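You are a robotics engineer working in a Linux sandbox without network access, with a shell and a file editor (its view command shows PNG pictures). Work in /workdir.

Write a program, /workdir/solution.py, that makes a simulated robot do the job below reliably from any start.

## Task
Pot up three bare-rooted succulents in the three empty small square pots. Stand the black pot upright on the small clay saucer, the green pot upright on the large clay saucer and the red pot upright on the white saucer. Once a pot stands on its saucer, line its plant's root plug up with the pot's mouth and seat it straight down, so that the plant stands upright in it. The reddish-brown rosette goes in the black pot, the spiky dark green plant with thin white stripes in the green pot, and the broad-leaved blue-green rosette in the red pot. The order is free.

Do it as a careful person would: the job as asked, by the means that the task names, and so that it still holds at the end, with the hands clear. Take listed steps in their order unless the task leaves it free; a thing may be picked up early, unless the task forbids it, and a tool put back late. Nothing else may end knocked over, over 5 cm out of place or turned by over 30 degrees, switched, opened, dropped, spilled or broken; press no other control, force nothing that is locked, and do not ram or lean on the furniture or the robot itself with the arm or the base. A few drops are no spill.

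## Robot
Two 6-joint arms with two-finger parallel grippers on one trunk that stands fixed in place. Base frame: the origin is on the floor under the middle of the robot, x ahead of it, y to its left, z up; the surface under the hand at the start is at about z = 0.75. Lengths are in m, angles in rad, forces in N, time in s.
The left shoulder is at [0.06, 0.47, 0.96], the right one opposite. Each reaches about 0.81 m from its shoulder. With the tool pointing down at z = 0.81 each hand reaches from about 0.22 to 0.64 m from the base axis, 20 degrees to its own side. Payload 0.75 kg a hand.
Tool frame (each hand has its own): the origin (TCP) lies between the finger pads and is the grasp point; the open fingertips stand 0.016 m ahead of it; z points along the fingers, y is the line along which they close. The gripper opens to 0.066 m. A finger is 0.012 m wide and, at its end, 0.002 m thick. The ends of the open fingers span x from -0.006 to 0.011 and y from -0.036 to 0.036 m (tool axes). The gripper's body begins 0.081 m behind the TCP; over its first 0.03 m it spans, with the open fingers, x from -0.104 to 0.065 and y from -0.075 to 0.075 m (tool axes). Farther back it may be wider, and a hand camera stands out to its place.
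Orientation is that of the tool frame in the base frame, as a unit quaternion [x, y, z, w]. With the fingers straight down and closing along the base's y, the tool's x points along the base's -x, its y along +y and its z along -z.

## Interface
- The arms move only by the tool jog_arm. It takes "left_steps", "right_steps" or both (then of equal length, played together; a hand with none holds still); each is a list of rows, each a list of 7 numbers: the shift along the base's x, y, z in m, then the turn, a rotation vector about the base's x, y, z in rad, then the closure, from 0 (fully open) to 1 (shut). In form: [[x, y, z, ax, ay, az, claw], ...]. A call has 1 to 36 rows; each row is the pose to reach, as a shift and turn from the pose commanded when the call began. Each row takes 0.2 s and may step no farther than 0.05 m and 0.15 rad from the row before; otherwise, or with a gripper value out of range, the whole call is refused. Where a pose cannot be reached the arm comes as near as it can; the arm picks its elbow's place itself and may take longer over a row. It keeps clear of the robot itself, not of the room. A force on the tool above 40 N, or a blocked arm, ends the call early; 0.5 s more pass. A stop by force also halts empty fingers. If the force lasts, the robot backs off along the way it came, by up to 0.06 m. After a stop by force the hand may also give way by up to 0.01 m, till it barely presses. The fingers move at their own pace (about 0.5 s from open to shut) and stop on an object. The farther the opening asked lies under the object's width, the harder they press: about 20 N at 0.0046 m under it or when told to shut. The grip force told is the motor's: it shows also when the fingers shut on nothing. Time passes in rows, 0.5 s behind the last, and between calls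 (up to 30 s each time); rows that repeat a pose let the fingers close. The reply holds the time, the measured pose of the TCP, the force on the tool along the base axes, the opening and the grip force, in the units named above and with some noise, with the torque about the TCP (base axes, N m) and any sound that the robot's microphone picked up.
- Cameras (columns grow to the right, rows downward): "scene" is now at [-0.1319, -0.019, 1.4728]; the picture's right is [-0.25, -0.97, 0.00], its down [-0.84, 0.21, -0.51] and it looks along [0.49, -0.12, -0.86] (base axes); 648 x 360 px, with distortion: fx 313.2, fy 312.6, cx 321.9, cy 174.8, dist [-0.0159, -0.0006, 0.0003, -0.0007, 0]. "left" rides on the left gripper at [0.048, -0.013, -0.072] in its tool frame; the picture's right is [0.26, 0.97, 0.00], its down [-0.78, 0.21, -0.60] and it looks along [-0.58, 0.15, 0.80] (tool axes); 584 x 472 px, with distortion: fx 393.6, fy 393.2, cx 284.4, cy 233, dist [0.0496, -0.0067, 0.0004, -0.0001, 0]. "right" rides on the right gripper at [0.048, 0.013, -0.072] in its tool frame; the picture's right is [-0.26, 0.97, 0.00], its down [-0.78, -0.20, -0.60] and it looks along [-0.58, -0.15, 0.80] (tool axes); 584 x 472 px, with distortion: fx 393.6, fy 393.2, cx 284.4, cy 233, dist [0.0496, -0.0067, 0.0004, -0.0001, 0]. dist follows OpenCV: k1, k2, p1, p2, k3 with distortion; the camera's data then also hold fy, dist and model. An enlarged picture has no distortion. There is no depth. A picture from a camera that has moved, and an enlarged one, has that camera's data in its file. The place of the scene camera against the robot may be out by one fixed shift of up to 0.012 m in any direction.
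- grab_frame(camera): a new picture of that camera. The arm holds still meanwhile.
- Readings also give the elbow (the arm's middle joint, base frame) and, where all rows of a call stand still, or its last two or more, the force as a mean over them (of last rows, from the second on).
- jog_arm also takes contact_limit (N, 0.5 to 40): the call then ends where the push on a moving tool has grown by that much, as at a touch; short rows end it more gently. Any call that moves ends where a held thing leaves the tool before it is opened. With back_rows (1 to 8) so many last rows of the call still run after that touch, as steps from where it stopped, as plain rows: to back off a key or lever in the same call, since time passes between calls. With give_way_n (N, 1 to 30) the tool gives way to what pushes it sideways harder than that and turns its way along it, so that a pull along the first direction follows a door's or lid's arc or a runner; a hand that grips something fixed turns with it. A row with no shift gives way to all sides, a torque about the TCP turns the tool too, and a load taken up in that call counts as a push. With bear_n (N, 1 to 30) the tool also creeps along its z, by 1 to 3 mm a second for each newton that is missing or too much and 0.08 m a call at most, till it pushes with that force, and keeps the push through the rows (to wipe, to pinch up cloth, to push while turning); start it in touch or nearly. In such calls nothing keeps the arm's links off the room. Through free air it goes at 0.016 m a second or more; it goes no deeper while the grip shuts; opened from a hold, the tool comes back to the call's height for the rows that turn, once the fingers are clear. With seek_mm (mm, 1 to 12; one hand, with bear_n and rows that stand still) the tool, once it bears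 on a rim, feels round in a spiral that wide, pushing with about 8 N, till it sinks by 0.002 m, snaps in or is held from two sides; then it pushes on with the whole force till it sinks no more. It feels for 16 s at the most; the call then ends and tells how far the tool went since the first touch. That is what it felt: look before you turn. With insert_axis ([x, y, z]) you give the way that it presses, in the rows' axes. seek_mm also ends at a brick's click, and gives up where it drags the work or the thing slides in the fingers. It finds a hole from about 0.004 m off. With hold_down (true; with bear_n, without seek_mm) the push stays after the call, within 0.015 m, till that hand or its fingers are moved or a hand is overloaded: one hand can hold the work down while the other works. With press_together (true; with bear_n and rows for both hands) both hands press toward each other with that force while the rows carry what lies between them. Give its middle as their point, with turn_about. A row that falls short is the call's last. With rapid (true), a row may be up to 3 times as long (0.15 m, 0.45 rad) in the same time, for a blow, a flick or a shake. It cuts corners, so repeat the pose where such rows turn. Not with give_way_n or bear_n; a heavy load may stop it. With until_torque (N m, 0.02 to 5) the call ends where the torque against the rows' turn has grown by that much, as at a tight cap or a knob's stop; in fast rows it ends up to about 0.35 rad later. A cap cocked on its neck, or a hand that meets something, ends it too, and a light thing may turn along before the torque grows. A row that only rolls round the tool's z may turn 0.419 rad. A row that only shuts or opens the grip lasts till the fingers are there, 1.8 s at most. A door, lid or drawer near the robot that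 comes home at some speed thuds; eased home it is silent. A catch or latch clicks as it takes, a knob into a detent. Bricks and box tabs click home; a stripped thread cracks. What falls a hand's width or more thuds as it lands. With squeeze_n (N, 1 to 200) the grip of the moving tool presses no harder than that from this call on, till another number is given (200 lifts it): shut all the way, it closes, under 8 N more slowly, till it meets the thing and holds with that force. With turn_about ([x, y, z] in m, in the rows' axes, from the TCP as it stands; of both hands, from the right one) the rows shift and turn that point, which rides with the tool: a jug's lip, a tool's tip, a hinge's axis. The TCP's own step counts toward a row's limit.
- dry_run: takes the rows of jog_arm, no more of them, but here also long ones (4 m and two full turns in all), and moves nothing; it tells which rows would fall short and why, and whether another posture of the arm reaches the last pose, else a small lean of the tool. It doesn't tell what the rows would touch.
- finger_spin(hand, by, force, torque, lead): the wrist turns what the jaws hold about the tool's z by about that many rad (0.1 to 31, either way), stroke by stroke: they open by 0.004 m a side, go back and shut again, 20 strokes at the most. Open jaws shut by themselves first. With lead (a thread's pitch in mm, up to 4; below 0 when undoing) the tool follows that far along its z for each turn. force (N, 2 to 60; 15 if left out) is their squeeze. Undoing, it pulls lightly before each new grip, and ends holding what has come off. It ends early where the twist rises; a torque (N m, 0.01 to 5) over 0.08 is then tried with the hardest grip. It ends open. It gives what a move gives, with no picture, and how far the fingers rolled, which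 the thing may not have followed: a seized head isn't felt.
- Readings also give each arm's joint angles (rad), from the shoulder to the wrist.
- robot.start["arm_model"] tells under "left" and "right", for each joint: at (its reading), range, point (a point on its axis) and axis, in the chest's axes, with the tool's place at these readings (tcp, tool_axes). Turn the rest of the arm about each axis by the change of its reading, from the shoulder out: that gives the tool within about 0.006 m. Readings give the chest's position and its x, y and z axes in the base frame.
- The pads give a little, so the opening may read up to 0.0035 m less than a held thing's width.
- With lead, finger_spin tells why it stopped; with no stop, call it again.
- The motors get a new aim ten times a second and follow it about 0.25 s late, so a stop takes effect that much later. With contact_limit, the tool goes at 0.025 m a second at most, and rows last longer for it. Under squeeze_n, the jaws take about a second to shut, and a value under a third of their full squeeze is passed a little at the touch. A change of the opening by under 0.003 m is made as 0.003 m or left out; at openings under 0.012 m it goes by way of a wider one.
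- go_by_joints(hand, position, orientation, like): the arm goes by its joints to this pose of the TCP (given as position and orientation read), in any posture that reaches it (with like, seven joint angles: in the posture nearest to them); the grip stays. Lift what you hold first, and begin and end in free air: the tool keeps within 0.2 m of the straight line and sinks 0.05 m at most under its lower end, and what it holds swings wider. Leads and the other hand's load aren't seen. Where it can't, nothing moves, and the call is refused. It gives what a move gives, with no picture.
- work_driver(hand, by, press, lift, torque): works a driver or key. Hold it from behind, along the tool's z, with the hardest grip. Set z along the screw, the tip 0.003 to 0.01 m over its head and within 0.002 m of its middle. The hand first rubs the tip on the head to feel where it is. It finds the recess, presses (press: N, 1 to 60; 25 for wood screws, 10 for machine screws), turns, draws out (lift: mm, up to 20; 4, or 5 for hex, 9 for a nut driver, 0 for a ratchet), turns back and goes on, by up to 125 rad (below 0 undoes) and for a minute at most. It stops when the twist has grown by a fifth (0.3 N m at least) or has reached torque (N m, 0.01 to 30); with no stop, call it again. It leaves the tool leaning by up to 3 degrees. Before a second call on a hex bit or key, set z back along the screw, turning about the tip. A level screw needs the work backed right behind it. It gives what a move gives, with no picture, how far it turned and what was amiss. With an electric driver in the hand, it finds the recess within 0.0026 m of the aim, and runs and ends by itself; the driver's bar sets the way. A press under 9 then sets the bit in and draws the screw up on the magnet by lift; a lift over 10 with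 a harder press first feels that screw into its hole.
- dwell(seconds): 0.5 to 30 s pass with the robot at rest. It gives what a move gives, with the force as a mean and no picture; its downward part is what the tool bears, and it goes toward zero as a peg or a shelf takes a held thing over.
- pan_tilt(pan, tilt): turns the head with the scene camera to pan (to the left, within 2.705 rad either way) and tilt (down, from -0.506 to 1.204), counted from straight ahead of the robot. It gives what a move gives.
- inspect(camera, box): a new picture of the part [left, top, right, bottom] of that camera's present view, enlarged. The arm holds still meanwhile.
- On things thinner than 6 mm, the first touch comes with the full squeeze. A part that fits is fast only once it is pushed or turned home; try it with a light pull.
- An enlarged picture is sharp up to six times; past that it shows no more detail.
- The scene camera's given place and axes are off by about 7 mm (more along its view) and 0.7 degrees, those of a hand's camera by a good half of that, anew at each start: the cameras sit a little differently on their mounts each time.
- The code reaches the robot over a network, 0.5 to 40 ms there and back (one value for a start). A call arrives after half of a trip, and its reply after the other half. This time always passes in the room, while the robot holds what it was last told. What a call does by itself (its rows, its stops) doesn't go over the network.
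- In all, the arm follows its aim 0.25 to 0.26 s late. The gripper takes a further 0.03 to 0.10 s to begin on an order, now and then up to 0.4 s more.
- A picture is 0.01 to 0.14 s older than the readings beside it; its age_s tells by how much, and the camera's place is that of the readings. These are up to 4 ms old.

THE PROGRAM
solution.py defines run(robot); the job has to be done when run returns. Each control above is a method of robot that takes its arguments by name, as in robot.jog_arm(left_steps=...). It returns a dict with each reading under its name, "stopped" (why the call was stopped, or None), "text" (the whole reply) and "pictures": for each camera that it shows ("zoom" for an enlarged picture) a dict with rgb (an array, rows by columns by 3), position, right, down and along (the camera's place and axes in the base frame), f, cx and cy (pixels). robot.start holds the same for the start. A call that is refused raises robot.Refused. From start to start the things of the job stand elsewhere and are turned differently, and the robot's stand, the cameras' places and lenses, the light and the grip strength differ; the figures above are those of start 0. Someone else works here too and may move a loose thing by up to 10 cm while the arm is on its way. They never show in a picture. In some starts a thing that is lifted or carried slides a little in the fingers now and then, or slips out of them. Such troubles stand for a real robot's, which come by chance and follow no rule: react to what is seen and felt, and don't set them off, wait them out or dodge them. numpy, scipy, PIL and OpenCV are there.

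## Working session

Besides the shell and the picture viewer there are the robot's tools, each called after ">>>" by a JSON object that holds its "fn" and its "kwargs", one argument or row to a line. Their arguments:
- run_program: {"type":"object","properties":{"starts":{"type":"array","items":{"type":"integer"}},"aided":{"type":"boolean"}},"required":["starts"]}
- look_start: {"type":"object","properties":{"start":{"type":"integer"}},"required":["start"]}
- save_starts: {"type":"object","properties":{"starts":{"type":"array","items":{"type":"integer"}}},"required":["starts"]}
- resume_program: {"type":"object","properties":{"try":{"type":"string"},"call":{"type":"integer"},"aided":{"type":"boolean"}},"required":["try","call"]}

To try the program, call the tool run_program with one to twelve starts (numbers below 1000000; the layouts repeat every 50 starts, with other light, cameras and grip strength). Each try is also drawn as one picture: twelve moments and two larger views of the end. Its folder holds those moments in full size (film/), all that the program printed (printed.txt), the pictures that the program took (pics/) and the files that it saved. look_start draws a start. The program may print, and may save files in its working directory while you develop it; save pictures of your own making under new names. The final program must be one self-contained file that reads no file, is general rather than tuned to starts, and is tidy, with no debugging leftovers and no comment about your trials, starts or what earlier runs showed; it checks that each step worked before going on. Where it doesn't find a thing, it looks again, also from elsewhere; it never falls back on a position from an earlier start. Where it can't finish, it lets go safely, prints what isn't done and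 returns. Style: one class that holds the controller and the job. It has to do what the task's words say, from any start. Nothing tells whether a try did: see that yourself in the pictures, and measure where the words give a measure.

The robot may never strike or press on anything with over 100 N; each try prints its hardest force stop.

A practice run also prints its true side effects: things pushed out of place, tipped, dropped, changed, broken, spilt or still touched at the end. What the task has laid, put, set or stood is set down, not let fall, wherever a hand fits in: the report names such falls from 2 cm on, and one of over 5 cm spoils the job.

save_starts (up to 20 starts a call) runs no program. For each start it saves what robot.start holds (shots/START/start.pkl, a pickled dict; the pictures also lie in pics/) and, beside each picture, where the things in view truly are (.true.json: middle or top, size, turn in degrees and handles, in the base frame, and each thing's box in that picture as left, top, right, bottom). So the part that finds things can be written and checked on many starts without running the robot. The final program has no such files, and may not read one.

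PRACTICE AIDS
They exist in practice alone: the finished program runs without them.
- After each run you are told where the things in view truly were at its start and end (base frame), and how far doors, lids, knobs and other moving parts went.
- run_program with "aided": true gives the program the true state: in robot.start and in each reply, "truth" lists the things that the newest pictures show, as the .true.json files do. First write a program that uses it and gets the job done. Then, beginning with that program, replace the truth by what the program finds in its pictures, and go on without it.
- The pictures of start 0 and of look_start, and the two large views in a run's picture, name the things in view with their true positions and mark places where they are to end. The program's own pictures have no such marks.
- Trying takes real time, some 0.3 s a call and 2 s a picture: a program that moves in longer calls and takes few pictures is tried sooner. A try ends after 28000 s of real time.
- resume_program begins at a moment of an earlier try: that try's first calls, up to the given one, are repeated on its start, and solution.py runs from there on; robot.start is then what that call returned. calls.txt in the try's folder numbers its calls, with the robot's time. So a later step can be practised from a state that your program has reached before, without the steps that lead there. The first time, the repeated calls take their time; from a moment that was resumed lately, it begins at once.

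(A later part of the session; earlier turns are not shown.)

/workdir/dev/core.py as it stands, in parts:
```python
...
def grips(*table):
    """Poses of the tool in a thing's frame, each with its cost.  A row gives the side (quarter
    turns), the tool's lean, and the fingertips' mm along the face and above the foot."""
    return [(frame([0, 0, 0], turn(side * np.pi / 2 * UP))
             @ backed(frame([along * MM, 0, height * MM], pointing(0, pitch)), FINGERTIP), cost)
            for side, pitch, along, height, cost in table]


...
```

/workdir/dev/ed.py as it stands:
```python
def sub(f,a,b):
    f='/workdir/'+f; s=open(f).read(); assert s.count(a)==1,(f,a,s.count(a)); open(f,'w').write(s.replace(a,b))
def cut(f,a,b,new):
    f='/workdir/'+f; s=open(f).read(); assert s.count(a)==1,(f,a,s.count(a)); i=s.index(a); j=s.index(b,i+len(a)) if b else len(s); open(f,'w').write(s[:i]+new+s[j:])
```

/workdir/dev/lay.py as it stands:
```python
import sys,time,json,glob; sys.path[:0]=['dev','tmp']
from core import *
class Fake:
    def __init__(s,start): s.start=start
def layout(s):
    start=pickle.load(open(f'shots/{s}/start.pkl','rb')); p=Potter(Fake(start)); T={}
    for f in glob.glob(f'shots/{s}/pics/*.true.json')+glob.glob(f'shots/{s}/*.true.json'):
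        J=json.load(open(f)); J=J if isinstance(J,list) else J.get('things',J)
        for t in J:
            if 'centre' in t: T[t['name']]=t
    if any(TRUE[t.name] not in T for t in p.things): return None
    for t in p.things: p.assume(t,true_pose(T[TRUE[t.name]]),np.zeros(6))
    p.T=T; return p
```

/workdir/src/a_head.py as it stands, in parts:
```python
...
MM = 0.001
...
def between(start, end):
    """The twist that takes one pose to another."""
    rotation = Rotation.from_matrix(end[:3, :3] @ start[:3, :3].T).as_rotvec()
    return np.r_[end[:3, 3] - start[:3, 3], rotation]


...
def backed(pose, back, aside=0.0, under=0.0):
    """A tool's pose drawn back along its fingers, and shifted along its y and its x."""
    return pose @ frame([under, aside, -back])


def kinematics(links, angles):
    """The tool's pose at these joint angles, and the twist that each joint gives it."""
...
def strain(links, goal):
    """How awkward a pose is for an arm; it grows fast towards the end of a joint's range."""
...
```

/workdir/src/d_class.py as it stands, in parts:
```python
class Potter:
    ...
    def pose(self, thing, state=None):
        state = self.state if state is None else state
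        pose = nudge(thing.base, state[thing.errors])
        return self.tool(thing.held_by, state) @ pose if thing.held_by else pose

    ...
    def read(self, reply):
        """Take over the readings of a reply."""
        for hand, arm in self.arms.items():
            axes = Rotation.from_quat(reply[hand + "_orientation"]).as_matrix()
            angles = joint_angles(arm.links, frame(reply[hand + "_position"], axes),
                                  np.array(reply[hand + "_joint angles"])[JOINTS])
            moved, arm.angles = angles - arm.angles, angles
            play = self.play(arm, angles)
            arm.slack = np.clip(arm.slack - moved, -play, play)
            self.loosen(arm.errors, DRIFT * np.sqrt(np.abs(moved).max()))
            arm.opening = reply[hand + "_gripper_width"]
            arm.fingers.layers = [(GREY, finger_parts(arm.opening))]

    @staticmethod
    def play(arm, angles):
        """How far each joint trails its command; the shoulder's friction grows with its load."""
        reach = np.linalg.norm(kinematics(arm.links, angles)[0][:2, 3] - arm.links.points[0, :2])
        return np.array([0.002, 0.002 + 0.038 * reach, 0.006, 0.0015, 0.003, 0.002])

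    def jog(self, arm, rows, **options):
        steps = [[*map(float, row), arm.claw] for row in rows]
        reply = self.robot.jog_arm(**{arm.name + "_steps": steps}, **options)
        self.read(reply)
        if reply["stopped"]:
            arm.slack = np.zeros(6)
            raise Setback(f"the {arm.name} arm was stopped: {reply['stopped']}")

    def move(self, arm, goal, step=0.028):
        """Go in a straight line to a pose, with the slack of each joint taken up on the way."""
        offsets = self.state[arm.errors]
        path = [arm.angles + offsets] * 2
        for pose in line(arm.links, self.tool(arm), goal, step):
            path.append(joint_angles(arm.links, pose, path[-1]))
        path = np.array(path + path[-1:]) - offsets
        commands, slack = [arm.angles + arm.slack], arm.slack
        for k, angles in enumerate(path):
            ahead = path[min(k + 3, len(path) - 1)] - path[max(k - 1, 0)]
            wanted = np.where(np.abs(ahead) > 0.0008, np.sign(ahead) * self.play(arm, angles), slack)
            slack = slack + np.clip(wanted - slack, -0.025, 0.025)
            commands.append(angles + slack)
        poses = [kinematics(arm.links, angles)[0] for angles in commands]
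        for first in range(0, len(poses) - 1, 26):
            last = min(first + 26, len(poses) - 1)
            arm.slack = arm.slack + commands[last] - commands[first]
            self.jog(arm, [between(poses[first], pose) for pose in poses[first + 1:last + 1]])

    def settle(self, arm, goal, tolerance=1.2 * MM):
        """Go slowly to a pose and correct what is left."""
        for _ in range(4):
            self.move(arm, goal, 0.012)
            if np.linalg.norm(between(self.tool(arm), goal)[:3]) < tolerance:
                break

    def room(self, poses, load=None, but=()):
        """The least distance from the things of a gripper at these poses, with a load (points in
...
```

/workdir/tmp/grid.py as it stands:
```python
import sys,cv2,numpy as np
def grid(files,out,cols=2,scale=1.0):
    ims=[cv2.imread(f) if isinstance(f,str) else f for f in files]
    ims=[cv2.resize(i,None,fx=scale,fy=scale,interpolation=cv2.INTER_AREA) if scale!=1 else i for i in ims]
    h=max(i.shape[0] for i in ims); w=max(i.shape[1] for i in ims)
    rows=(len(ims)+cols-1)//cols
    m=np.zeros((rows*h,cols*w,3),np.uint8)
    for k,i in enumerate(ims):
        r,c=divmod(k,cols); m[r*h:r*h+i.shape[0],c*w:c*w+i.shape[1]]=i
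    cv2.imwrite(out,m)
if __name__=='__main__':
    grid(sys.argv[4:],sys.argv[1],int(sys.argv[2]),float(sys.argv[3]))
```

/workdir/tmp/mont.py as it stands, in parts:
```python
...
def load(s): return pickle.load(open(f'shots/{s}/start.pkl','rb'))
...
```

```bash
cd /workdir; python3 dev/lg.py 016_start4 0 400 x | cut -c1-220; cat dev/carve.py; cat dev/ctl.py | head -30
```

```text
0 SURVEY
20 FOUND wS[0.7 6.7 0|0] lS[-1.6 7.0 0.0|0] sS[-3.1 6.8 0|0] rP[1.8 6.6 0.1|-0] gP[-0.7 5.2 0.0|0] bP[-2.3 5.2 0|1] ECH[0.1 5.8 0.0|0] HAW[-0.4 6.1 0|1] HOU[-4.6 5.1 0|-0]
20 PICK bP left cost 0.16 side 3 pitch 0.05 rel yaw -9 [0.283, 0.076, 0.779] yaw 20 tilt 0 foot 0.75
33 GRIP 1.0 48.1
35 PLACE bP left cost 0.16 side 3 pitch 0.05 rel yaw -11 [0.285, 0.076, 0.798] yaw 20 tilt 0 foot 0.769
48 GRIP 0 65.9
50 PLACED bP left cost 0.16 side 3 pitch 0.05 rel yaw 1 [0.412, 0.138, 0.787] yaw 47.0 tilt 0 foot 0.758
51 PICK rP right cost 0.24 side 0 pitch 0.05 rel yaw 16 [0.353, -0.452, 0.779] yaw -70 tilt 0 foot 0.75
59 GRIP 1.0 48.1
61 PLACE rP right cost 0.24 side 0 pitch 0.05 rel yaw 16 [0.351, -0.452, 0.796] yaw -70 tilt 0 foot 0.767
75 GRIP 0 65.9
77 PLACED rP right cost 0.24 side 0 pitch 0.05 rel yaw 0 [0.394, -0.288, 0.783] yaw -61.0 tilt 0 foot 0.754
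77 PICK ECH right cost 0.23 side 2 pitch 0.05 rel yaw -59 [0.251, -0.207, 0.797] yaw 175.0 tilt 0 foot 0.75
89 GRIP 1.0 50.0
90 GRIP 0 65.9
91 SURVEY
110 FOUND wS MISSING lS[-1.2 -3.5 0.0|0] sS[0.6 -3.5 0.0|0] rP[0.9 -4.8 -4.0|-0] gP[-0.9 -2.6 0|-1] bP[1.5 -3.1 -0.7|-1|t1/0] ECH[-1.7 -0.8 0.0|-1] HAW[0.6 -1.6 0|-0] HOU[1.9 -3.1 0|-1]
110 PICK HOU left cost 0.32 side 0 pitch 0.05 rel yaw 108 [0.288, 0.31, 0.793] yaw 73.0 tilt 0 foot 0.75
123 GRIP 1.0 47.7
125 PLACE HOU left cost 0.32 side 0 pitch 0.05 rel yaw 108 [0.287, 0.31, 0.812] yaw 74.0 tilt 0 foot 0.769
141 GRIP 0 65.5
143 PLACED HOU left cost 0.32 side 0 pitch 0.05 rel yaw -0 [0.408, 0.139, 0.804] yaw -43.0 tilt 0 foot 0.761
144 PICK gP right cost 0.42 side 1 pitch 0.05 rel yaw 39 [0.272, -0.105, 0.779] yaw -81.0 tilt 0 foot 0.75
156 GRIP 1.0 48.5
158 PLACE gP right cost 0.42 side 1 pitch 0.05 rel yaw 38 [0.273, -0.103, 0.798] yaw -81.0 tilt 0 foot 0.769
174 GRIP 0 65.9
176 PLACED gP right cost 0.42 side 1 pitch 0.05 rel yaw 0 [0.433, 07, 0.787] yaw -133.0 tilt 0 foot 0.758
176 PICK HAW right cost 0.85 side 1 pitch 0.45 rel yaw -69 [0.268, 019, 0.803] yaw -94.0 tilt 0 foot 0.75
180 GRIP 0 65.9
181 SURVEY
207 FOUND wS MISSING lS[-0.6 -4.1 0.0|0] sS[1.5 -4.1 0.0|0] rP[0.9 -5.4 -4.0|-0] gP[0.7 -4.3 -0.7|-0|t1/0] bP[3.9 -3.5 -1.6|-1|t1/0] ECH[-1.6 -1.2 0.0|-1] HAW[-0.2 -2.8 0|-0] HOU[3.8 -5.7 0.5|-2|t3/0]
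207 PICK HAW right cost 1.12 side 1 pitch 0.45 rel yaw -39 [0.29, 096, 0.803] yaw -70 tilt 0 foot 0.75
218 GRIP 1.0 50.0
219 GRIP 0 65.9
220 SURVEY
245 FOUND wS MISSING lS[-0.7 -4.2 0.1|0] sS[1.5 -4.3 0|0] rP[0.9 -5.6 -4.0|-0] gP[0.6 -4.4 -0.6|-0|t1/0] bP[3.8 -3.5 -1.6|-1|t1/0] ECH[-1.6 -1.4 0.0|-1] HAW[0 -2.5 0|-0] HOU[3.5 -5.9 0.6|-2|t3/0]
245 PICK HAW right cost 1.11 side 1 pitch 0.45 rel yaw -39 [0.29, 096, 0.803] yaw -70 tilt 0 foot 0.75
258 GRIP 1.0 50.0
259 GRIP 0 65.9
260 SURVEY
281 FOUND wS MISSING lS[-0.7 -4.2 0.1|0] sS[1.3 -4.1 0|0] rP[0.9 -5.7 -4.0|-0] gP[0.5 -4.4 -0.4|-0|t1/0] bP[3.7 -3.5 -1.5|-1|t1/0] ECH[-1.6 -1.5 0.0|-1] HAW[-0.4 -3.0 0|-0] HOU[3.7 -5.9 0.6|-2|t3/0]
281 PICK HAW right cost 1.11 side 1 pitch 0.45 rel yaw -39 [0.29, 095, 0.803] yaw -70 tilt 0 foot 0.75
292 GRIP 1.0 49.8
294 PLACE HAW right cost 1.11 side 1 pitch 0.45 rel yaw -38 [0.289, 093, 0.823] yaw -70 tilt 1 foot 0.769
307 GRIP 0 65.7
309 PLACED HAW right cost 1.11 side 1 pitch 0.45 rel yaw 1 [0.436, 073, 0.814] yaw -43.0 tilt 0 foot 0.761
309 SURVEY
329 FOUND wS MISSING lS[-0.7 -4.4 0.1|0] sS[1.4 -4.4 0|0] rP[1.0 -5.9 -4.0|-0] gP[0.1 -4.4 -0.2|-1|t1/0] bP[3.7 -3.7 -1.6|-1|t1/0] ECH[-1.7 -1.7 0.0|-1] HAW[-0.6 -3.9 -1.8|-0|t1/0] HOU[3.5 -5.6 0.7|-1|t3/0]
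import sys,glob; sys.path[:0]=['dev','tmp']
from core import *
from grid import grid
C=pickle.load(open('dev/crops.pkl','rb'))
def show(v): return (255*((np.exp(np.nan_to_num(v.colour[...,::-1],nan=4))-12).clip(0,255)/255)**.7).astype(np.uint8).copy()
def feats(c):
    r,g,b=c[...,0],c[...,1],c[...,2]; L=(r+g+b)/3; return np.stack([r-g,g-b,L],-1)
def mask0(v,n):
    phi=v.colour@np.float32([1,-.2,-.8] if 'redd' in n else [-1,1,0])
    m=np.zeros(phi.shape,np.uint8); paint(m,v,carry(v.T,BLOB(14,62,80))); fg=np.nanmedian(phi[m>0])
    m=np.zeros(phi.shape,np.uint8); paint(m,v,carry(v.T,BLOB(45,45,106))); bg=np.nanmedian(phi[m==0])
    return np.clip((phi-bg)/(fg-bg+1e-6)*1.6-.3,0,1).astype(np.float32)
def adapt(v,sil):
    """pixel posterior from colour mixtures inside and outside the current silhouette"""
    F=feats(v.colour)*[1,1,.3]; ok=np.isfinite(F[...,0]); k=lambda n:np.ones((n,n),np.uint8)
    ins=(cv2.erode(sil,k(3))>0)&ok; out=(cv2.dilate(sil,k(41))>0)&(cv2.dilate(sil,k(7))==0)&ok
    lo=np.nanmin(F,(0,1)); I=np.int32((np.nan_to_num(F-lo))/.02).clip(0,79); H=[]
    for m in (ins,out):
        h=np.zeros((80,80,80),np.float32); np.add.at(h,tuple(I[m].T),1/max(m.sum(),1)); H.append(ndimage.gaussian_filter(h,1.1)[tuple(np.moveaxis(I,-1,0))]+1e-7)
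    return np.where(ok,H[0]/(H[0]+H[1]),np.nan).astype(np.float32)
g=np.stack(np.meshgrid(np.arange(-46,47.),np.arange(-46,47.),np.arange(47,110.),indexing='ij'),-1)*MM
def volume(V):
    s=np.zeros(g.shape[:3],np.float32); c=s.copy()
    for v in V:
        m=sample(v.mask,project(v,carry(v.T,g))); s+=np.nan_to_num(m); c+=np.isfinite(m)
    return s/np.maximum(c,1)
def silh(v,P):
    m=np.zeros((240,240),np.uint8); u=np.int32(np.round(project(v,carry(v.T,P)))).clip(0,239); m[u[:,1],u[:,0]]=1
    return cv2.morphologyEx(m,cv2.MORPH_CLOSE,np.ones((3,3),np.uint8))
def align(v,sil,r):
    a=np.nan_to_num(v.mask-.5); b=sil.astype(np.float32)[r:-r,r:-r]; s=cv2.matchTemplate(a,b,cv2.TM_CCORR); j,i=np.unravel_index(s.argmax(),s.shape)
    d=np.array([i-r,j-r]); v.T=shifted(v.T,np.r_[d*v.T[2,3]/v.matrix[0,0],0]); return np.linalg.norm(d),s.max()/b.sum()*2
if __name__=='__main__':
    ims=[]; VOL={}
    for n,V in C.items():
        for v in V: v.mask=mask0(v,n)
        use=[v for v in V if v.sd<.0015]
        for it in range(5):
            vol=volume(use); P=g[vol>(.68 if it<2 else .75)]; d=[]
            for v in V:
                sil=silh(v,P); d.append(align(v,sil,16 if it<3 else 4))
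                if it>=1: v.mask=adapt(v,silh(v,P))
            d=np.array(d); use=[v for v,q in zip(V,d) if q[1]>np.percentile(d[:,1],15)]; print(n,len(P),np.median(d,0)*[1,100],P.min(0)*1e3,P.max(0)*1e3)
        vol=volume(use); VOL[n]=vol; C[n]=use
        for ax in (2,1,0):
            im=vol.max(ax).T[::-1]; im=cv2.resize(cv2.applyColorMap(np.uint8((im.clip(.5,1)-.5)*510),cv2.COLORMAP_TURBO),None,fx=240/93,fy=240/93,interpolation=cv2.INTER_CUBIC); ims.append(im)
        for v in use[::len(use)//4][:4]:
            im=show(v); im[cv2.Canny(np.uint8(np.nan_to_num(v.mask)>.5)*255,10,20)>0]=(0,255,255); im[cv2.Canny(silh(v,g[vol>.75])*255,10,20)>0]=(255,0,0); ims.append(im)
    grid(ims,'tmp/g.png',7,1); pickle.dump((C,VOL),open('dev/carve.pkl','wb'))
import sys,glob; sys.path[:0]=['dev','tmp']
from core import *
class Fake:
    def __init__(s,start): s.start=start
def moves(run):
    start,calls=pickle.load(open(run+'/tap.pkl','rb')); p=Potter(Fake(start)); cmd={h:kinematics(a.links,a.angles)[0] for h,a in p.arms.items()}; qc={h:a.angles for h,a in p.arms.items()}; out=[]; t0=0
    for i,(name,kw,q) in enumerate(calls):
        if 'left_position' not in q: continue
        before={h:a.angles for h,a in p.arms.items()}; p.read(q)
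        for h,a in p.arms.items():
            if h+'_steps' not in kw: continue
            Q=[qc[h]]
            for row in kw[h+'_steps']: Q.append(joint_angles(a.links,nudge(cmd[h],np.array(row[:6])),Q[-1]))
            cmd[h]=nudge(cmd[h],np.array(row[:6])); qc[h]=Q[-1]
            if q['stopped']: cmd[h]=kinematics(a.links,a.angles)[0]; qc[h]=a.angles
            T=kinematics(a.links,a.angles)[0]
            out.append(SimpleNamespace(run=run,i=i+1,h=h,Q=np.array(Q),q0=before[h],q1=a.angles,stop=q['stopped'],reach=np.hypot(*(T[:2,3]-a.links.points[0,:2])),play=p.play(a,a.angles),links=a.links,w=q[h+'_gripper_width'],F=q[h+'_wrist_force'],dt=q['time_s']-t0,T=T))
        t0=q['time_s']
    return out
if __name__=='__main__':
    M=moves('runs/016_start4'); np.set_printoptions(precision=0,suppress=True)
    for m in M:
        if m.i in (124,127,129,131,132,135,136,137,138,146,148,149,150,159,160,162,164,165):
            print(m.i,m.h[0],'r%.2f'%m.reach,'play %.0f'%(m.play[1]*1e3),'lag0',(m.Q[0]-m.q0)[1:3]*1e3,'lag1',(m.Q[-1]-m.q1)[1:3]*1e3,'moved',(m.q1-m.q0)[1:3]*1e3,'cmd sh',((m.Q[:,1]-m.q1[1])*1e3)[-9:],'dt %.1f'%m.dt)
    from plot import plot; from grid import grid; ims=[]
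    for h in SIDES:
        for j in (1,2,4):
            S=[]
            for sg in (1,-1):
                mm=[m for m in M if m.h==h and not m.stop and sg*(m.q1-m.q0)[j]>.002 and np.all(sg*np.diff(m.Q[:,j])>-.0005)]
```

View /workdir/runs/016_start4/film.png

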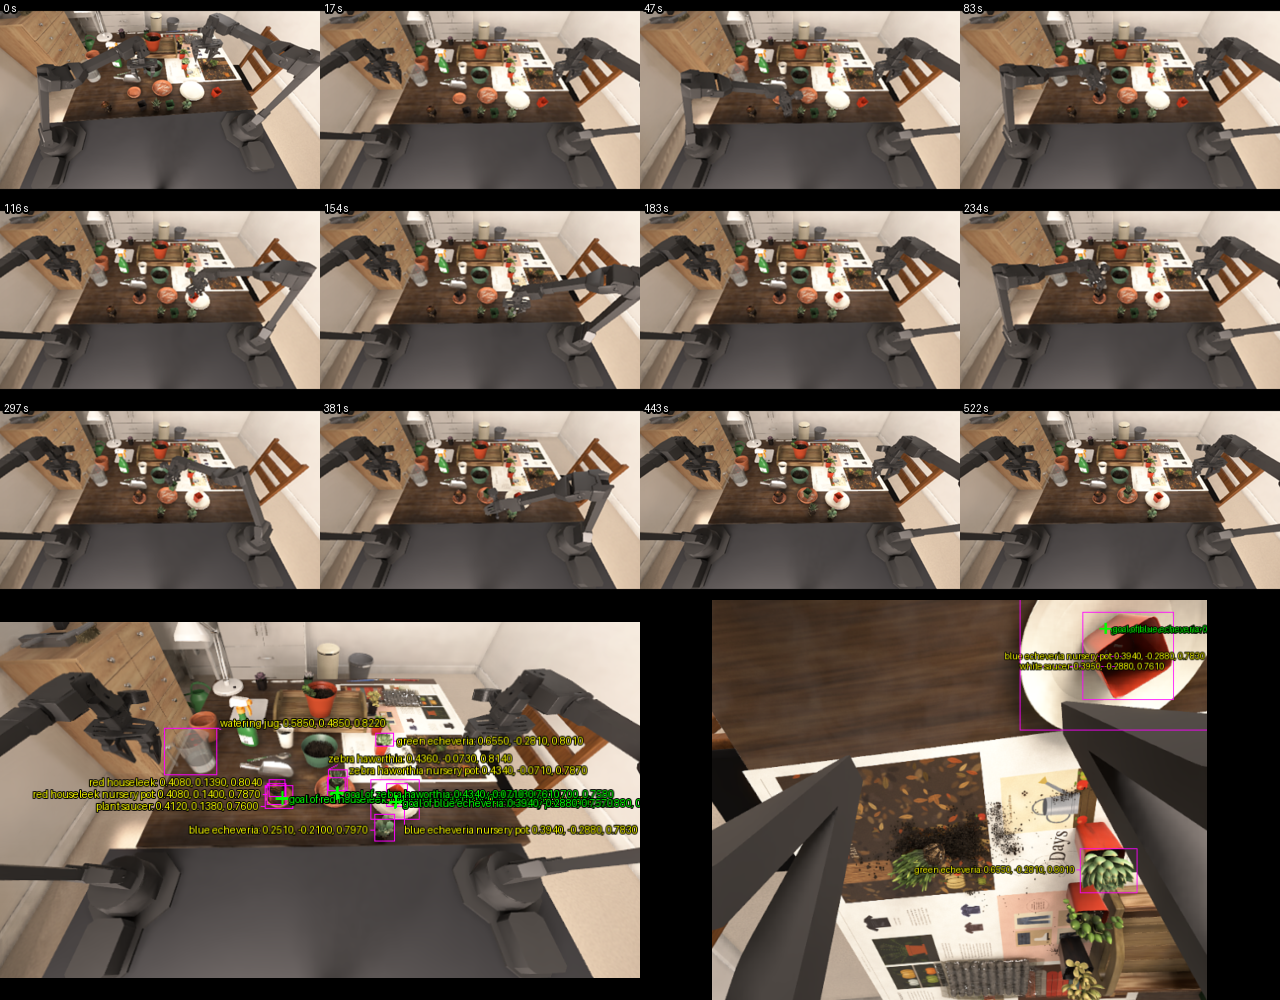

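```bash
cd /workdir; ls runs/016_start4/pics | sed -n 1,400p | tr '\n' ' ' | cut -c1-1500; echo; python3 dev/lg.py 016_start4 77 143 vm | cut -c1-250
```

```text
000_left.json 000_left.png 000_right.json 000_right.png 000_scene.json 000_scene.png 007_scene.json 007_scene.png 008_zoom.json 008_zoom.png 009_zoom.json 009_zoom.png 010_zoom.json 010_zoom.png 011_zoom.json 011_zoom.png 012_zoom.json 012_zoom.png 013_zoom.json 013_zoom.png 014_zoom.json 014_zoom.png 015_zoom.json 015_zoom.png 016_zoom.json 016_zoom.png 017_zoom.json 017_zoom.png 019_zoom.json 019_zoom.png 020_zoom.json 020_zoom.png 021_zoom.json 021_zoom.png 022_zoom.json 022_zoom.png 023_zoom.json 023_zoom.png 027_left.json 027_left.png 033_left.json 033_left.png 039_left.json 039_left.png 043_left.json 043_left.png 047_left.json 047_left.png 049_left.json 049_left.png 053_left.json 053_left.png 054_zoom.json 054_zoom.png 062_left.json 062_left.png 066_right.json 066_right.png 070_right.json 070_right.png 072_right.json 072_right.png 076_right.json 076_right.png 080_right.json 080_right.png 082_right.json 082_right.png 085_right.json 085_right.png 086_zoom.json 086_zoom.png 095_right.json 095_right.png 098_right.json 098_right.png 101_right.json 101_right.png 104_right.json 104_right.png 108_right.json 108_right.png 116_scene.json 116_scene.png 117_zoom.json 117_zoom.png 118_zoom.json 118_zoom.png 119_zoom.json 119_zoom.png 120_zoom.json 120_zoom.png 121_zoom.json 121_zoom.png 122_zoom.json 122_zoom.png 123_zoom.json 123_zoom.png 124_zoom.json 124_zoom.png 125_zoom.json 125_zoom.png 126_zoom.json 126_zoom.png 127_zoom.json 127_zoom.png 128_zoom.json 128_zoom.png 129_zoom.j


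77 r: F 69 0.97 ; wS 102 0.98 [-2.5 -3.4 -0.3|0]; rP 192 0.60 [-2.1 -3.3 0.6|-0|t1/0]
77 PLACED rP right cost 0.24 side 0 pitch 0.05 rel yaw 0 [0.394, -0.288, 0.783] yaw -61.0 tilt 0 foot 0.754
77 PICK ECH right cost 0.23 side 2 pitch 0.05 rel yaw -59 [0.251, -0.207, 0.797] yaw 175.0 tilt 0 foot 0.75
78 R [-173. 82.8 66.8] err [3.2 -0.4 4.3 -1.2 -0.9 -0.2] w 65.9
79 r: F 69 0.79 ; wS 136 0.85 [-2.1 -3.5 -0.3|0]; lS 25 1.00 [-1.1 -3.8 0.1|0]; rP 188 0.98 [-1.4 -3.2 -0.1|-0|t1/0]; gP 66 0.97 [-1.1 -2.3 0.0|-1]; ECH 155 0.57 [-2.1 -1.2 0.0|-1]
80 R [29.8 -1.9 -43.5] err [-0.2 2.8 3.3 0.3 -0.6 0.2] w 65.9
81 R [0.2 -2.8 -3.3] err [-0.7 -0.5 -0.2 0.2 0.3 -0. ] w 65.9
82 r: F 69 0.84 ; wS 106 0.84 [-2.4 -3.4 -0.3|0]; lS 11 0.00 [-1.3 -3.5 0.1|0]; rP 188 0.94 [-1.5 -3.4 -0.4|-0|t1/0]; gP 45 0.98 [-1.2 -2.5 0.0|-1]; ECH 118 0.71 [-2.2 -1.3 0.1|-1]
83 R [2.4 -0.5 -33.9] err [0.3 -1. 0.1 -0.1 -0. 0. ] w 65.9
84 r: F 69 0.86 ; wS 88 0.74 [-2.3 -3.6 -0.3|0]; rP 188 0.97 [-1.3 -3.5 -0.7|-0|t1/0]; gP 22 1.00 [-1.2 -2.6 0.0|-1]; ECH 114 0.64 [-2.3 -1.6 0.1|-0]
85 R [1.7 0.6 -34.2] err [-0.3 -1.7 -0.8 -0.1 -0. -0.1] w 65.9
86 R [0.3 1.7 0.8] err [-0.7 -1.1 -1.7 -0.1 0.2 -0.2] w 65.9
87 R [0.7 1.1 1.7] err [-0.4 -0.9 -0.2 -0.4 -0. -0.2] w 65.9
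88 r: F 24 0.71 ; wS 76 0.58 [-2.2 -3.6 -0.3|0]; rP 34 1.00 [-1.1 -3.5 -0.7|-0|t1/0]; ECH 110 0.52 [-3.4 -1.8 0.0|-0|t1/0]
89 GRIP 1.0 50.0
90 GRIP 0 65.9
91 R [-4.2 0.3 79.9] err [0.8 0.8 -1.5 -0. -0.2 -0.3] w 65.9
91 SURVEY
92 R [82.6 -230. 148.2] err [0.9 3.4 2. 1.1 0.5 0. ] w 65.9
95 s: wS 226 0.14 [160.9 78.0 0|0]
96 s: wS 226 0.10 [204.2 457.5 0.0|0]
97 s: wS 226 0.19 [159.7 -86.9 0.0|0]
98 s: wS 226 0.12 [222.3 763.3 0|0]
99 s: wS 217 0.12 [82.7 -339.2 0|0]
99 s97: wS 226 0.19 [159.7 -86.9 0.0|0]
100 s: lS 205 0.95 [-1.3 -3.6 0.0|0]; lS 205 0.95 [-1.3 -3.6 0.0|0]
101 s: sS 138 0.19 [2.2 -196.6 0.0|0]
102 s: sS 137 0.17 [50.7 -222.1 0|0]
103 s: sS 104 1.00 [0.5 -3.5 0.0|0]; sS 104 1.00 [0.5 -3.5 0.0|0]
104 s: rP 188 0.52 [262.1 4.3 -4.0|-30]
105 s: rP 188 0.85 [0.8 -4.7 -4.0|-0]; rP 188 0.85 [0.8 -4.7 -4.0|-0]
106 s: gP 188 0.94 [-0.9 -2.5 0|-1]; gP 188 0.94 [-0.9 -2.5 0|-1]
107 s: bP 188 0.80 [1.6 -3.1 -0.7|-1|t1/0]; bP 188 0.80 [1.6 -3.1 -0.7|-1|t1/0]
108 s: ECH 171 0.62 [-1.7 -0.8 0.0|-1]; ECH 171 0.62 [-1.7 -0.8 0.0|-1]
109 s: HAW 299 0.89 [0.6 -1.6 0|-0]; HAW 299 0.89 [0.6 -1.6 0|-0]
110 s: HOU 176 0.75 [1.9 -3.1 0|-1]; HOU 176 0.75 [1.9 -3.1 0|-1]
110 FOUND wS MISSING lS[-1.2 -3.5 0.0|0] sS[0.6 -3.5 0.0|0] rP[0.9 -4.8 -4.0|-0] gP[-0.9 -2.6 0|-1] bP[1.5 -3.1 -0.7|-1|t1/0] ECH[-1.7 -0.8 0.0|-1] HAW[0.6 -1.6 0|-0] HOU[1.9 -3.1 0|-1]
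110 PICK HOU left cost 0.32 side 0 pitch 0.05 rel yaw 108 [0.288, 0.31, 0.793] yaw 73.0 tilt 0 foot 0.75
111 L [-56.1 -166.2 -141.4] err [-1.7 2.3 2.1 2.5 0.5 0.2] w 65.9
112 l: F 69 0.27 ; HOU 160 0.71 [2.1 -2.7 -0.1|-1]
113 L [10.9 33.3 -42.8] err [1.6 -4.5 1.2 -0.4 -0.4 -0.2] w 65.9
114 L [-1.6 4.5 -1.2] err [0.8 -0.8 -0.1 -0.2 -0.1 0.1] w 65.9
115 l: F 69 0.18 ; HOU 160 0.79 [2.1 -2.1 -0.1|-1]
116 L [-0.6 3.4 -31.3] err [0.1 0.8 -0.4 -0.1 -0.2 -0.1] w 65.9
117 l: F 69 0.25 ; HOU 162 0.78 [1.8 -1.8 -0.1|-0]
118 L [0.5 0.9 -30.5] err [-1.6 1.6 -1.3 0.1 0.5 0.4] w 65.9
119 L [1.6 -1.6 1.3] err [0.7 0.9 -1.3 -0.1 -0. 0.3] w 65.9
120 L [-0.7 -0.9 1.3] err [0.3 1.1 -0.9 0.1 0.1 0. ] w 65.9
121 L [-0.3 -1.1 0.9] err [-0.3 0.1 -0.7 0.1 0.1 -0.2] w 65.9
122 l: F 69 0.30 ; HOU 149 0.81 [2.2 -1.6 -0.1|-0|t1/0]
123 GRIP 1.0 47.7
124 L [0. 0. 20.] err [-1.9 0.9 -1.2 -0.2 0.1 -0.1] w 47.7
125 l: F 31 0.35 ; HOU 118 0.73 [2.1 -1.3 -0.5|-1|t1/0]
125 PLACE HOU left cost 0.32 side 0 pitch 0.05 rel yaw 108 [0.287, 0.31, 0.812] yaw 74.0 tilt 0 foot 0.769
127 L [167.9 -126.3 71.8] err [1.4 -1.8 -7.8 0.4 2.9 -0.3] w 47.7
128 l: F 30 0.86 ; sS 21 0.75 [1.0 -3.7 0.0|0]; bP 108 0.57 [1.1 -3.4 0.3|-1|t1/0]; HOU 120 0.90 [-0.7 -2.7 1.2|-2|t4/4]
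129 L [-86.5 -91.4 9.4] err [2.2 2.2 -15.8 1.4 1. -0.3] w 47.7
130 l: F 35 0.73 ; lS 25 0.82 [-1.0 -3.7 0.0|0]; sS 28 1.00 [1.0 -3.8 0.0|0]; bP 107 0.56 [1.2 -3.5 0.3|-1|t1/0]; HOU 121 0.75 [0.4 -2.9 1.6|-1|t2/2]
131 L [39.7 40.4 2.2] err [0.4 -3.3 2.8 -0.7 -0. 0.3] w 47.7
132 L [-0.4 3.3 -2.8] err [-0.3 -0.7 0.8 -0.3 0. -0.2] w 47.7
133 l: F 35 0.88 ; lS 10 0.00 [-1.0 -3.7 0|0]; sS 41 1.00 [1.0 -3.8 0.0|0]; bP 95 0.49 [1.3 -3.6 0.1|-1|t1/0]; HOU 121 0.64 [1.1 -4.5 0|-1|t0/1]
134 s: sS 104 1.00 [1.0 -3.8 0.0|0]; bP 132 0.83 [1.4 -3.5 0.1|-1|t1/0]; HOU 74 0.36 [1.0 -4.5 -0.1|-1|t0/1]
135 L [0.3 0.7 -6.3] err [0.4 0.7 2. -0.2 -0.4 -0.1] w 47.7
136 L [-0.4 -0.7 -2. ] err [-0.2 1.2 -1.3 -0. -0.1 0.3] w 47.7
137 L [0.2 -1.2 1.3] err [-0.5 1.5 -3. 0.2 0.2 0.1] w 47.7
138 L [0.5 -1.5 3. ] err [0.5 -0.7 2.1 0.2 0.2 -0.1] w 47.7
139 L [-0.5 0.7 -37.2] err [0.5 -2.1 1.7 -0. -0.1 0. ] w 47.5
140 L [-0.5 2.1 -7.7] err [-0.6 -0.4 -0.7 -0.2 0. 0.1] w 47.5
141 GRIP 0 65.5
142 L [-3.1 2.7 67.1] err [-0.2 1.6 -1.5 0.5 0.3 -0.2] w 65.5
143 l: F 69 0.90 ; lS 44 0.95 [-1.0 -3.8 0|0]; sS 46 1.00 [0.9 -3.9 0.1|0]; bP 100 0.37 [5.4 -5.6 0.2|-1|t1/0]; HOU 100 0.78 [2.5 -5.3 0.0|-1|t1/0]
143 PLACED HOU left cost 0.32 side 0 pitch 0.05 rel yaw -0 [0.408, 0.139, 0.804] yaw -43.0 tilt 0 foot 0.761
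```

```bash
cd /workdir; cd runs/016_start4; python3 ../../tmp/grid.py ../../tmp/g.png 3 0.9 v079.jpg v082.jpg v084.jpg v088.jpg v108.jpg v125.jpg; ls pics | grep -E "^(09|10)" | tr '\n' ' '
```

```text
095_right.json 095_right.png 098_right.json 098_right.png 101_right.json 101_right.png 104_right.json 104_right.png 108_right.json 108_right.png 
```

View /workdir/tmp/g.png

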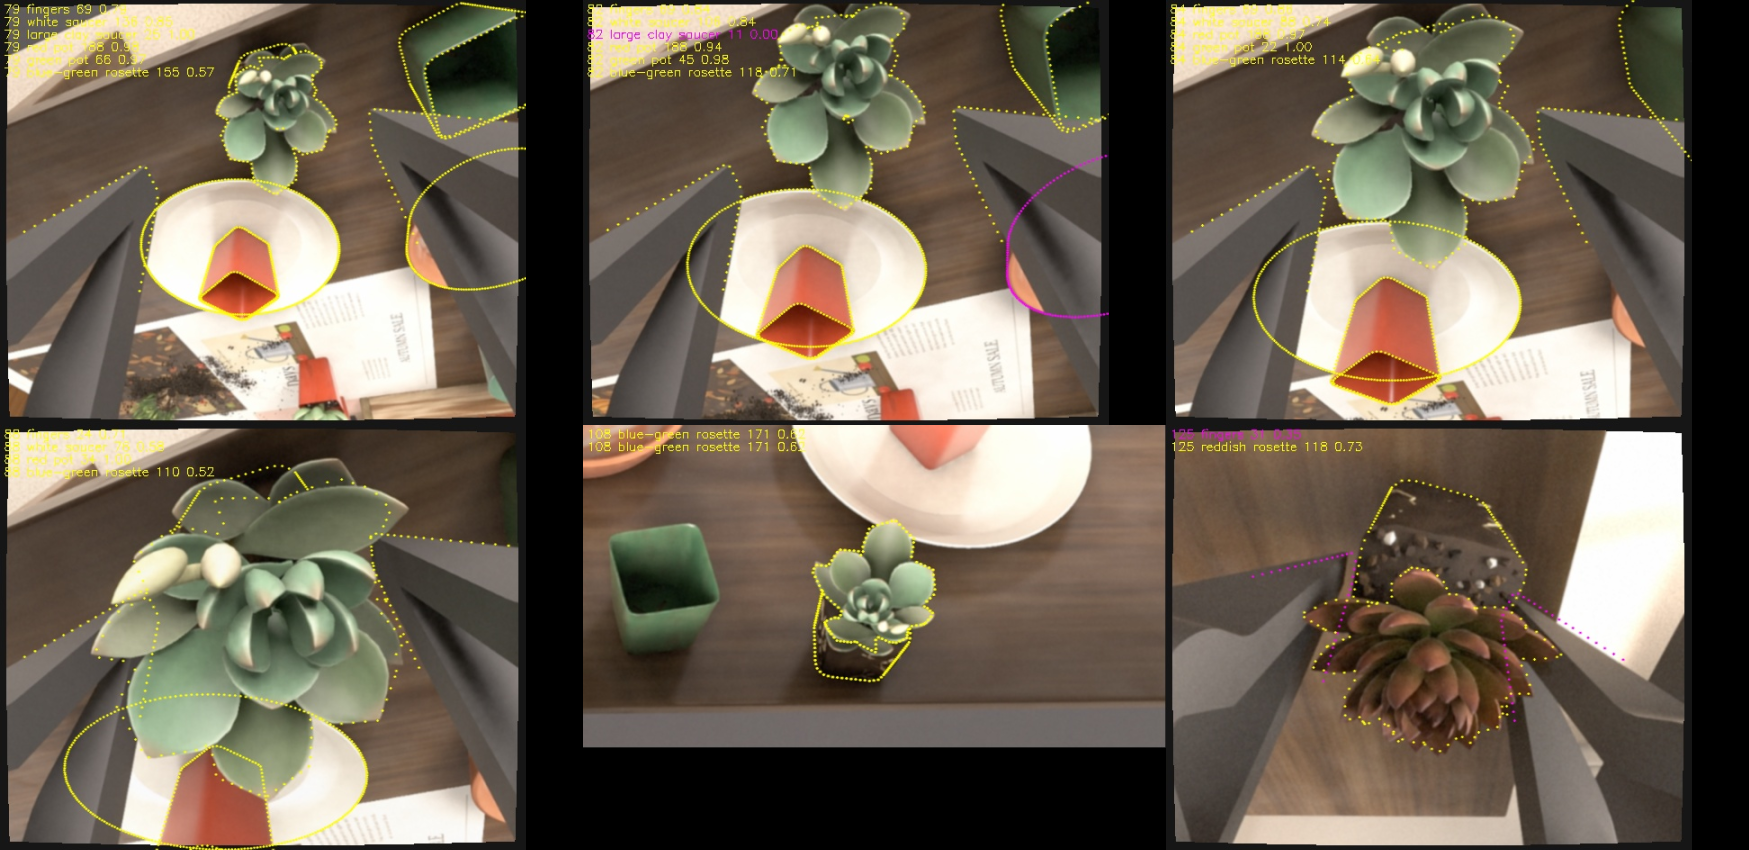

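```bash
cd /workdir; cat > tmp/e30.py <<'EOF'
import sys; sys.path[:0]=['dev']
from ed import *
f='src/d_class.py'
cut(f,'    @staticmethod\n    def play(arm, angles):','    def jog(self','''    @staticmethod
    def friction(arm, angles):
        """How far each joint trails its command, and how far it sags below it.  At the shoulder
        both grow with the arm's reach."""
        reach = np.linalg.norm(kinematics(arm.links, angles)[0][:2, 3] - arm.links.points[0, :2])
        return (np.array([0.002, 0.007 + 0.029 * reach, 0.006, 0.0015, 0.003, 0.002]),
                np.array([0, 0.05 * reach, 0, 0, 0, 0]))

''')
sub(f,'play = self.play(arm, angles)\n','play, _ = self.friction(arm, angles)\n')
cut(f,'        commands, slack = [arm.angles + arm.slack], arm.slack','    def settle(self','''        aims, slacks = [arm.angles + arm.slack], [arm.slack]
        for k, angles in enumerate(path):
            ahead = path[min(k + 3, len(path) - 1)] - path[max(k - 1, 0)]
            change = np.sign(ahead) * self.friction(arm, angles)[0] - slacks[-1]
            slacks.append(slacks[-1] + np.clip(change, -0.025, 0.025) * (np.abs(ahead) > 0.0008))
            aims.append(angles + slacks[-1])
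        poses = [kinematics(arm.links, aim - self.friction(arm, aim)[1])[0] for aim in aims]
        for first in range(0, len(poses) - 1, 30):
            last = min(first + 30, len(poses) - 1)
            arm.slack = arm.slack + aims[last] - aims[first]
            self.jog(arm, [between(poses[first], pose) for pose in poses[first + 1:last + 1]])
            arm.slack += 0.7 * (slacks[last] - arm.slack)

''')
sub(f,'tolerance=1.2 * MM','tolerance=1.5 * MM')
EOF
cat dev/ed.py; python3 tmp/e30.py; python3 dev/mk.py; sed -n '/def friction/,/def room/p' src/d_class.py | head -60; python3 - <<'EOF'
import pickle
s,c=pickle.load(open('/workdir/runs/016_start4/tap.pkl','rb'))
for i in (33,34,35):
    n,k,q=c[i]; print(n,list((q.get('pictures') or {}).keys()),[t['name'] for t in q.get('truth',[])][:20])
print([t for t in c[33][2]['truth'] if 'pot' in t['name']][:1])
print(c[33][2]['text'][:900])
EOF
```

```text
def sub(f,a,b):
    f='/workdir/'+f; s=open(f).read(); assert s.count(a)==1,(f,a,s.count(a)); open(f,'w').write(s.replace(a,b))
def cut(f,a,b,new):
    f='/workdir/'+f; s=open(f).read(); assert s.count(a)==1,(f,a,s.count(a)); i=s.index(a); j=s.index(b,i+len(a)) if b else len(s); open(f,'w').write(s[:i]+new+s[j:])
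    def friction(arm, angles):
        """How far each joint trails its command, and how far it sags below it.  At the shoulder
        both grow with the arm's reach."""
        reach = np.linalg.norm(kinematics(arm.links, angles)[0][:2, 3] - arm.links.points[0, :2])
        return (np.array([0.002, 0.007 + 0.029 * reach, 0.006, 0.0015, 0.003, 0.002]),
                np.array([0, 0.05 * reach, 0, 0, 0, 0]))

    def jog(self, arm, rows, **options):
        steps = [[*map(float, row), arm.claw] for row in rows]
        reply = self.robot.jog_arm(**{arm.name + "_steps": steps}, **options)
        self.read(reply)
        if reply["stopped"]:
            arm.slack = np.zeros(6)
            raise Setback(f"the {arm.name} arm was stopped: {reply['stopped']}")

    def move(self, arm, goal, step=0.028):
        """Go in a straight line to a pose, with the slack of each joint taken up on the way."""
        offsets = self.state[arm.errors]
        path = [arm.angles + offsets] * 2
        for pose in line(arm.links, self.tool(arm), goal, step):
            path.append(joint_angles(arm.links, pose, path[-1]))
        path = np.array(path + path[-1:]) - offsets
        aims, slacks = [arm.angles + arm.slack], [arm.slack]
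        for k, angles in enumerate(path):
            ahead = path[min(k + 3, len(path) - 1)] - path[max(k - 1, 0)]
            change = np.sign(ahead) * self.friction(arm, angles)[0] - slacks[-1]
            slacks.append(slacks[-1] + np.clip(change, -0.025, 0.025) * (np.abs(ahead) > 0.0008))
            aims.append(angles + slacks[-1])
        poses = [kinematics(arm.links, aim - self.friction(arm, aim)[1])[0] for aim in aims]
        for first in range(0, len(poses) - 1, 30):
            last = min(first + 30, len(poses) - 1)
            arm.slack = arm.slack + aims[last] - aims[first]
            self.jog(arm, [between(poses[first], pose) for pose in poses[first + 1:last + 1]])
            arm.slack += 0.7 * (slacks[last] - arm.slack)

    def settle(self, arm, goal, tolerance=1.5 * MM):
        """Go slowly to a pose and correct what is left."""
        for _ in range(4):
            self.move(arm, goal, 0.012)
            if np.linalg.norm(between(self.tool(arm), goal)[:3]) < tolerance:
                break

    def room(self, poses, load=None, but=()):
jog_arm [] ['red houseleek nursery pot', 'pot saucer', 'zebra haworthia nursery pot', 'clay saucer', 'blue echeveria nursery pot', 'saucer', 'red houseleek', 'pot spare', 'zebra haworthia', 'blue echeveria', 'pot red', 'plant saucer', 'clay saucer', 'metal scoop', 'white saucer', 'potting mix tub']
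grab_frame ['left'] ['red houseleek nursery pot', 'pot saucer', 'zebra haworthia nursery pot', 'clay saucer', 'blue echeveria nursery pot', 'saucer', 'red houseleek', 'pot spare', 'zebra haworthia', 'blue echeveria', 'pot red', 'plant saucer', 'clay saucer', 'metal scoop', 'white saucer', 'potting mix tub']
jog_arm [] ['red houseleek nursery pot', 'pot saucer', 'zebra haworthia nursery pot', 'clay saucer', 'blue echeveria nursery pot', 'saucer', 'red houseleek', 'pot spare', 'zebra haworthia', 'blue echeveria', 'pot red', 'plant saucer', 'clay saucer', 'metal scoop', 'white saucer', 'potting mix tub']
[{'name': 'red houseleek nursery pot', 'centre': [0.285, 0.076, 0.798], 'size': [0.051, 0.051, 0.058], 'yaw': 20.0, 'tilt': 0, 'foot_top_z': [0.769, 0.827]}]
time_s: 58.0
left_position: [0.2859, 0.0715, 0.826]
left_orientation: [0.591, 0.806, 0.001, 0.027]
left_wrist_force: [-0.1, 1.5, -9.5]
left_wrist_torque: [-0.27, -0.14, -0.01]
left_gripper_width: 0.0481
left_finger_force: 7.1
left_joint angles: [1.066, 0.513, 0.0, 1.646, -0.03, 0.935, -0.183]
left_elbow: [0.1561, 0.2961, 1.1921]
right_position: [0.3276, -0.4401, 1.0338]
right_orientation: [-0.05, 0.999, 0.005, 0.003]
right_wrist_force: [2.1, 0.7, -0.6]
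right_wrist_torque: [-0.02, 0.03, -0.01]
right_gripper_width: 0.0659
right_finger_force: 0.0
right_joint angles: [0.103, -0.295, 0.0, 1.969, 0.01, 1.461, 0.002]
right_elbow: [0.0298, -0.473, 1.2642]
left joints allow a turn about the tool's z of: [2.793, -3.142]
chest position: [0.0001, -0.0001, 0.9599]
chest axes: [[1.0, 0.0, 0.0], [0.0, 1.0, 0.0], [0.0, 0.0, 1.0]]
head pan, tilt: [0.0, 0.929]
```

```bash
cd /workdir; cat > tmp/t12.py <<'EOF'
from lay import *
G=grips(*[(s,p,0,37,0) for s in range(4) for p in (0.05,0.45)])
for s in range(30):
    p=layout(s)
    if not p: continue
    out=[]
    for t in p.things[6:]:
        best=0
        for arm in p.arms.values():
            n=0
            for g,_ in G:
                P=p.pose(t)@g
                n+= strain(arm.links,P)+strain(arm.links,backed(P,.09))<2 and p.room([P,backed(P,.04)],but=(t.name,))>.012
            best=max(best,n)
        out.append((t.name[:5],int(best),p.pose(t)[:2,3].round(2).tolist()))
    print(s,out)
EOF
PYTHONPATH=dev python3 tmp/t12.py | awk '/, [678], /'
```

```text
Traceback (most recent call last):
  File "/workdir/tmp/t12.py", line 1, in <module>
    from lay import *
  File "/workdir/dev/lay.py", line 2, in <module>
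    from core import *
  File "/workdir/dev/core.py", line 13, in <module>
    import cv2
ModuleNotFoundError: No module named 'cv2'
```

```bash
cd /workdir; echo $PYTHONPATH; sed -i '1s/.*/import sys; sys.path[:0]=["dev"]\nfrom lay import */' tmp/t12.py; python3 tmp/t12.py | awk '/, [678], /'
```

```text
0 [('blue-', 4, [0.31, -0.15]), ('spiky', 6, [0.3, 0.05]), ('reddi', 7, [0.47, 0.27])]
1 [('blue-', 8, [0.35, -0.25]), ('spiky', 5, [0.35, 0.04]), ('reddi', 7, [0.5, 0.33])]
2 [('blue-', 8, [0.31, -0.27]), ('spiky', 6, [0.31, -0.01]), ('reddi', 8, [0.29, 0.23])]
3 [('blue-', 7, [0.31, -0.18]), ('spiky', 6, [0.31, 0.01]), ('reddi', 8, [0.31, 0.31])]
4 [('blue-', 8, [0.25, -0.21]), ('spiky', 6, [0.27, -0.02]), ('reddi', 7, [0.29, 0.31])]
5 [('blue-', 8, [0.27, -0.14]), ('spiky', 6, [0.29, 0.11]), ('reddi', 5, [0.27, 0.42])]
6 [('blue-', 7, [0.32, -0.2]), ('spiky', 6, [0.32, -0.01]), ('reddi', 8, [0.42, 0.27])]
7 [('blue-', 8, [0.3, -0.21]), ('spiky', 6, [0.34, 0.0]), ('reddi', 5, [0.35, 0.41])]
8 [('blue-', 5, [0.35, -0.21]), ('spiky', 6, [0.37, 0.05]), ('reddi', 8, [0.36, 0.31])]
9 [('blue-', 8, [0.31, -0.23]), ('spiky', 6, [0.31, -0.01]), ('reddi', 8, [0.31, 0.3])]
10 [('blue-', 8, [0.26, -0.28]), ('spiky', 6, [0.25, 0.03]), ('reddi', 6, [0.26, 0.29])]
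11 [('blue-', 8, [0.31, -0.24]), ('spiky', 6, [0.31, -0.02]), ('reddi', 5, [0.36, 0.29])]
12 [('blue-', 8, [0.36, -0.14]), ('spiky', 3, [0.37, 0.08]), ('reddi', 7, [0.45, 0.42])]
13 [('blue-', 7, [0.29, -0.1]), ('spiky', 8, [0.31, 0.11]), ('reddi', 8, [0.45, 0.33])]
14 [('blue-', 5, [0.27, -0.22]), ('spiky', 7, [0.26, 0.06]), ('reddi', 6, [0.28, 0.39])]
15 [('blue-', 8, [0.27, -0.33]), ('spiky', 7, [0.25, -0.04]), ('reddi', 5, [0.26, 0.32])]
16 [('blue-', 8, [0.3, -0.22]), ('spiky', 7, [0.34, 0.05]), ('reddi', 8, [0.33, 0.39])]
17 [('blue-', 8, [0.25, -0.15]), ('spiky', 7, [0.3, 0.06]), ('reddi', 8, [0.27, 0.31])]
19 [('blue-', 8, [0.36, -0.29]), ('spiky', 7, [0.35, 0.05]), ('reddi', 6, [0.42, 0.34])]
20 [('blue-', 8, [0.36, -0.19]), ('spiky', 3, [0.37, 0.09]), ('reddi', 7, [0.49, 0.4])]
21 [('blue-', 6, [0.35, -0.23]), ('spiky', 6, [0.35, -0.01]), ('reddi', 8, [0.46, 0.29])]
22 [('blue-', 8, [0.35, -0.18]), ('spiky', 6, [0.38, 0.05]), ('reddi', 8, [0.38, 0.37])]
23 [('blue-', 7, [0.32, -0.3]), ('spiky', 6, [0.31, 0.01]), ('reddi', 7, [0.36, 0.31])]
24 [('blue-', 6, [0.28, -0.22]), ('spiky', 6, [0.25, 0.02]), ('reddi', 8, [0.25, 0.25])]
25 [('blue-', 6, [0.37, -0.33]), ('spiky', 6, [0.37, -0.03]), ('reddi', 8, [0.36, 0.16])]
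26 [('blue-', 6, [0.36, -0.14]), ('spiky', 6, [0.37, 0.05]), ('reddi', 8, [0.4, 0.32])]
27 [('blue-', 7, [0.25, -0.16]), ('spiky', 7, [0.28, 0.09]), ('reddi', 8, [0.36, 0.41])]
28 [('blue-', 5, [0.26, -0.2]), ('spiky', 7, [0.26, 0.11]), ('reddi', 7, [0.24, 0.41])]
```

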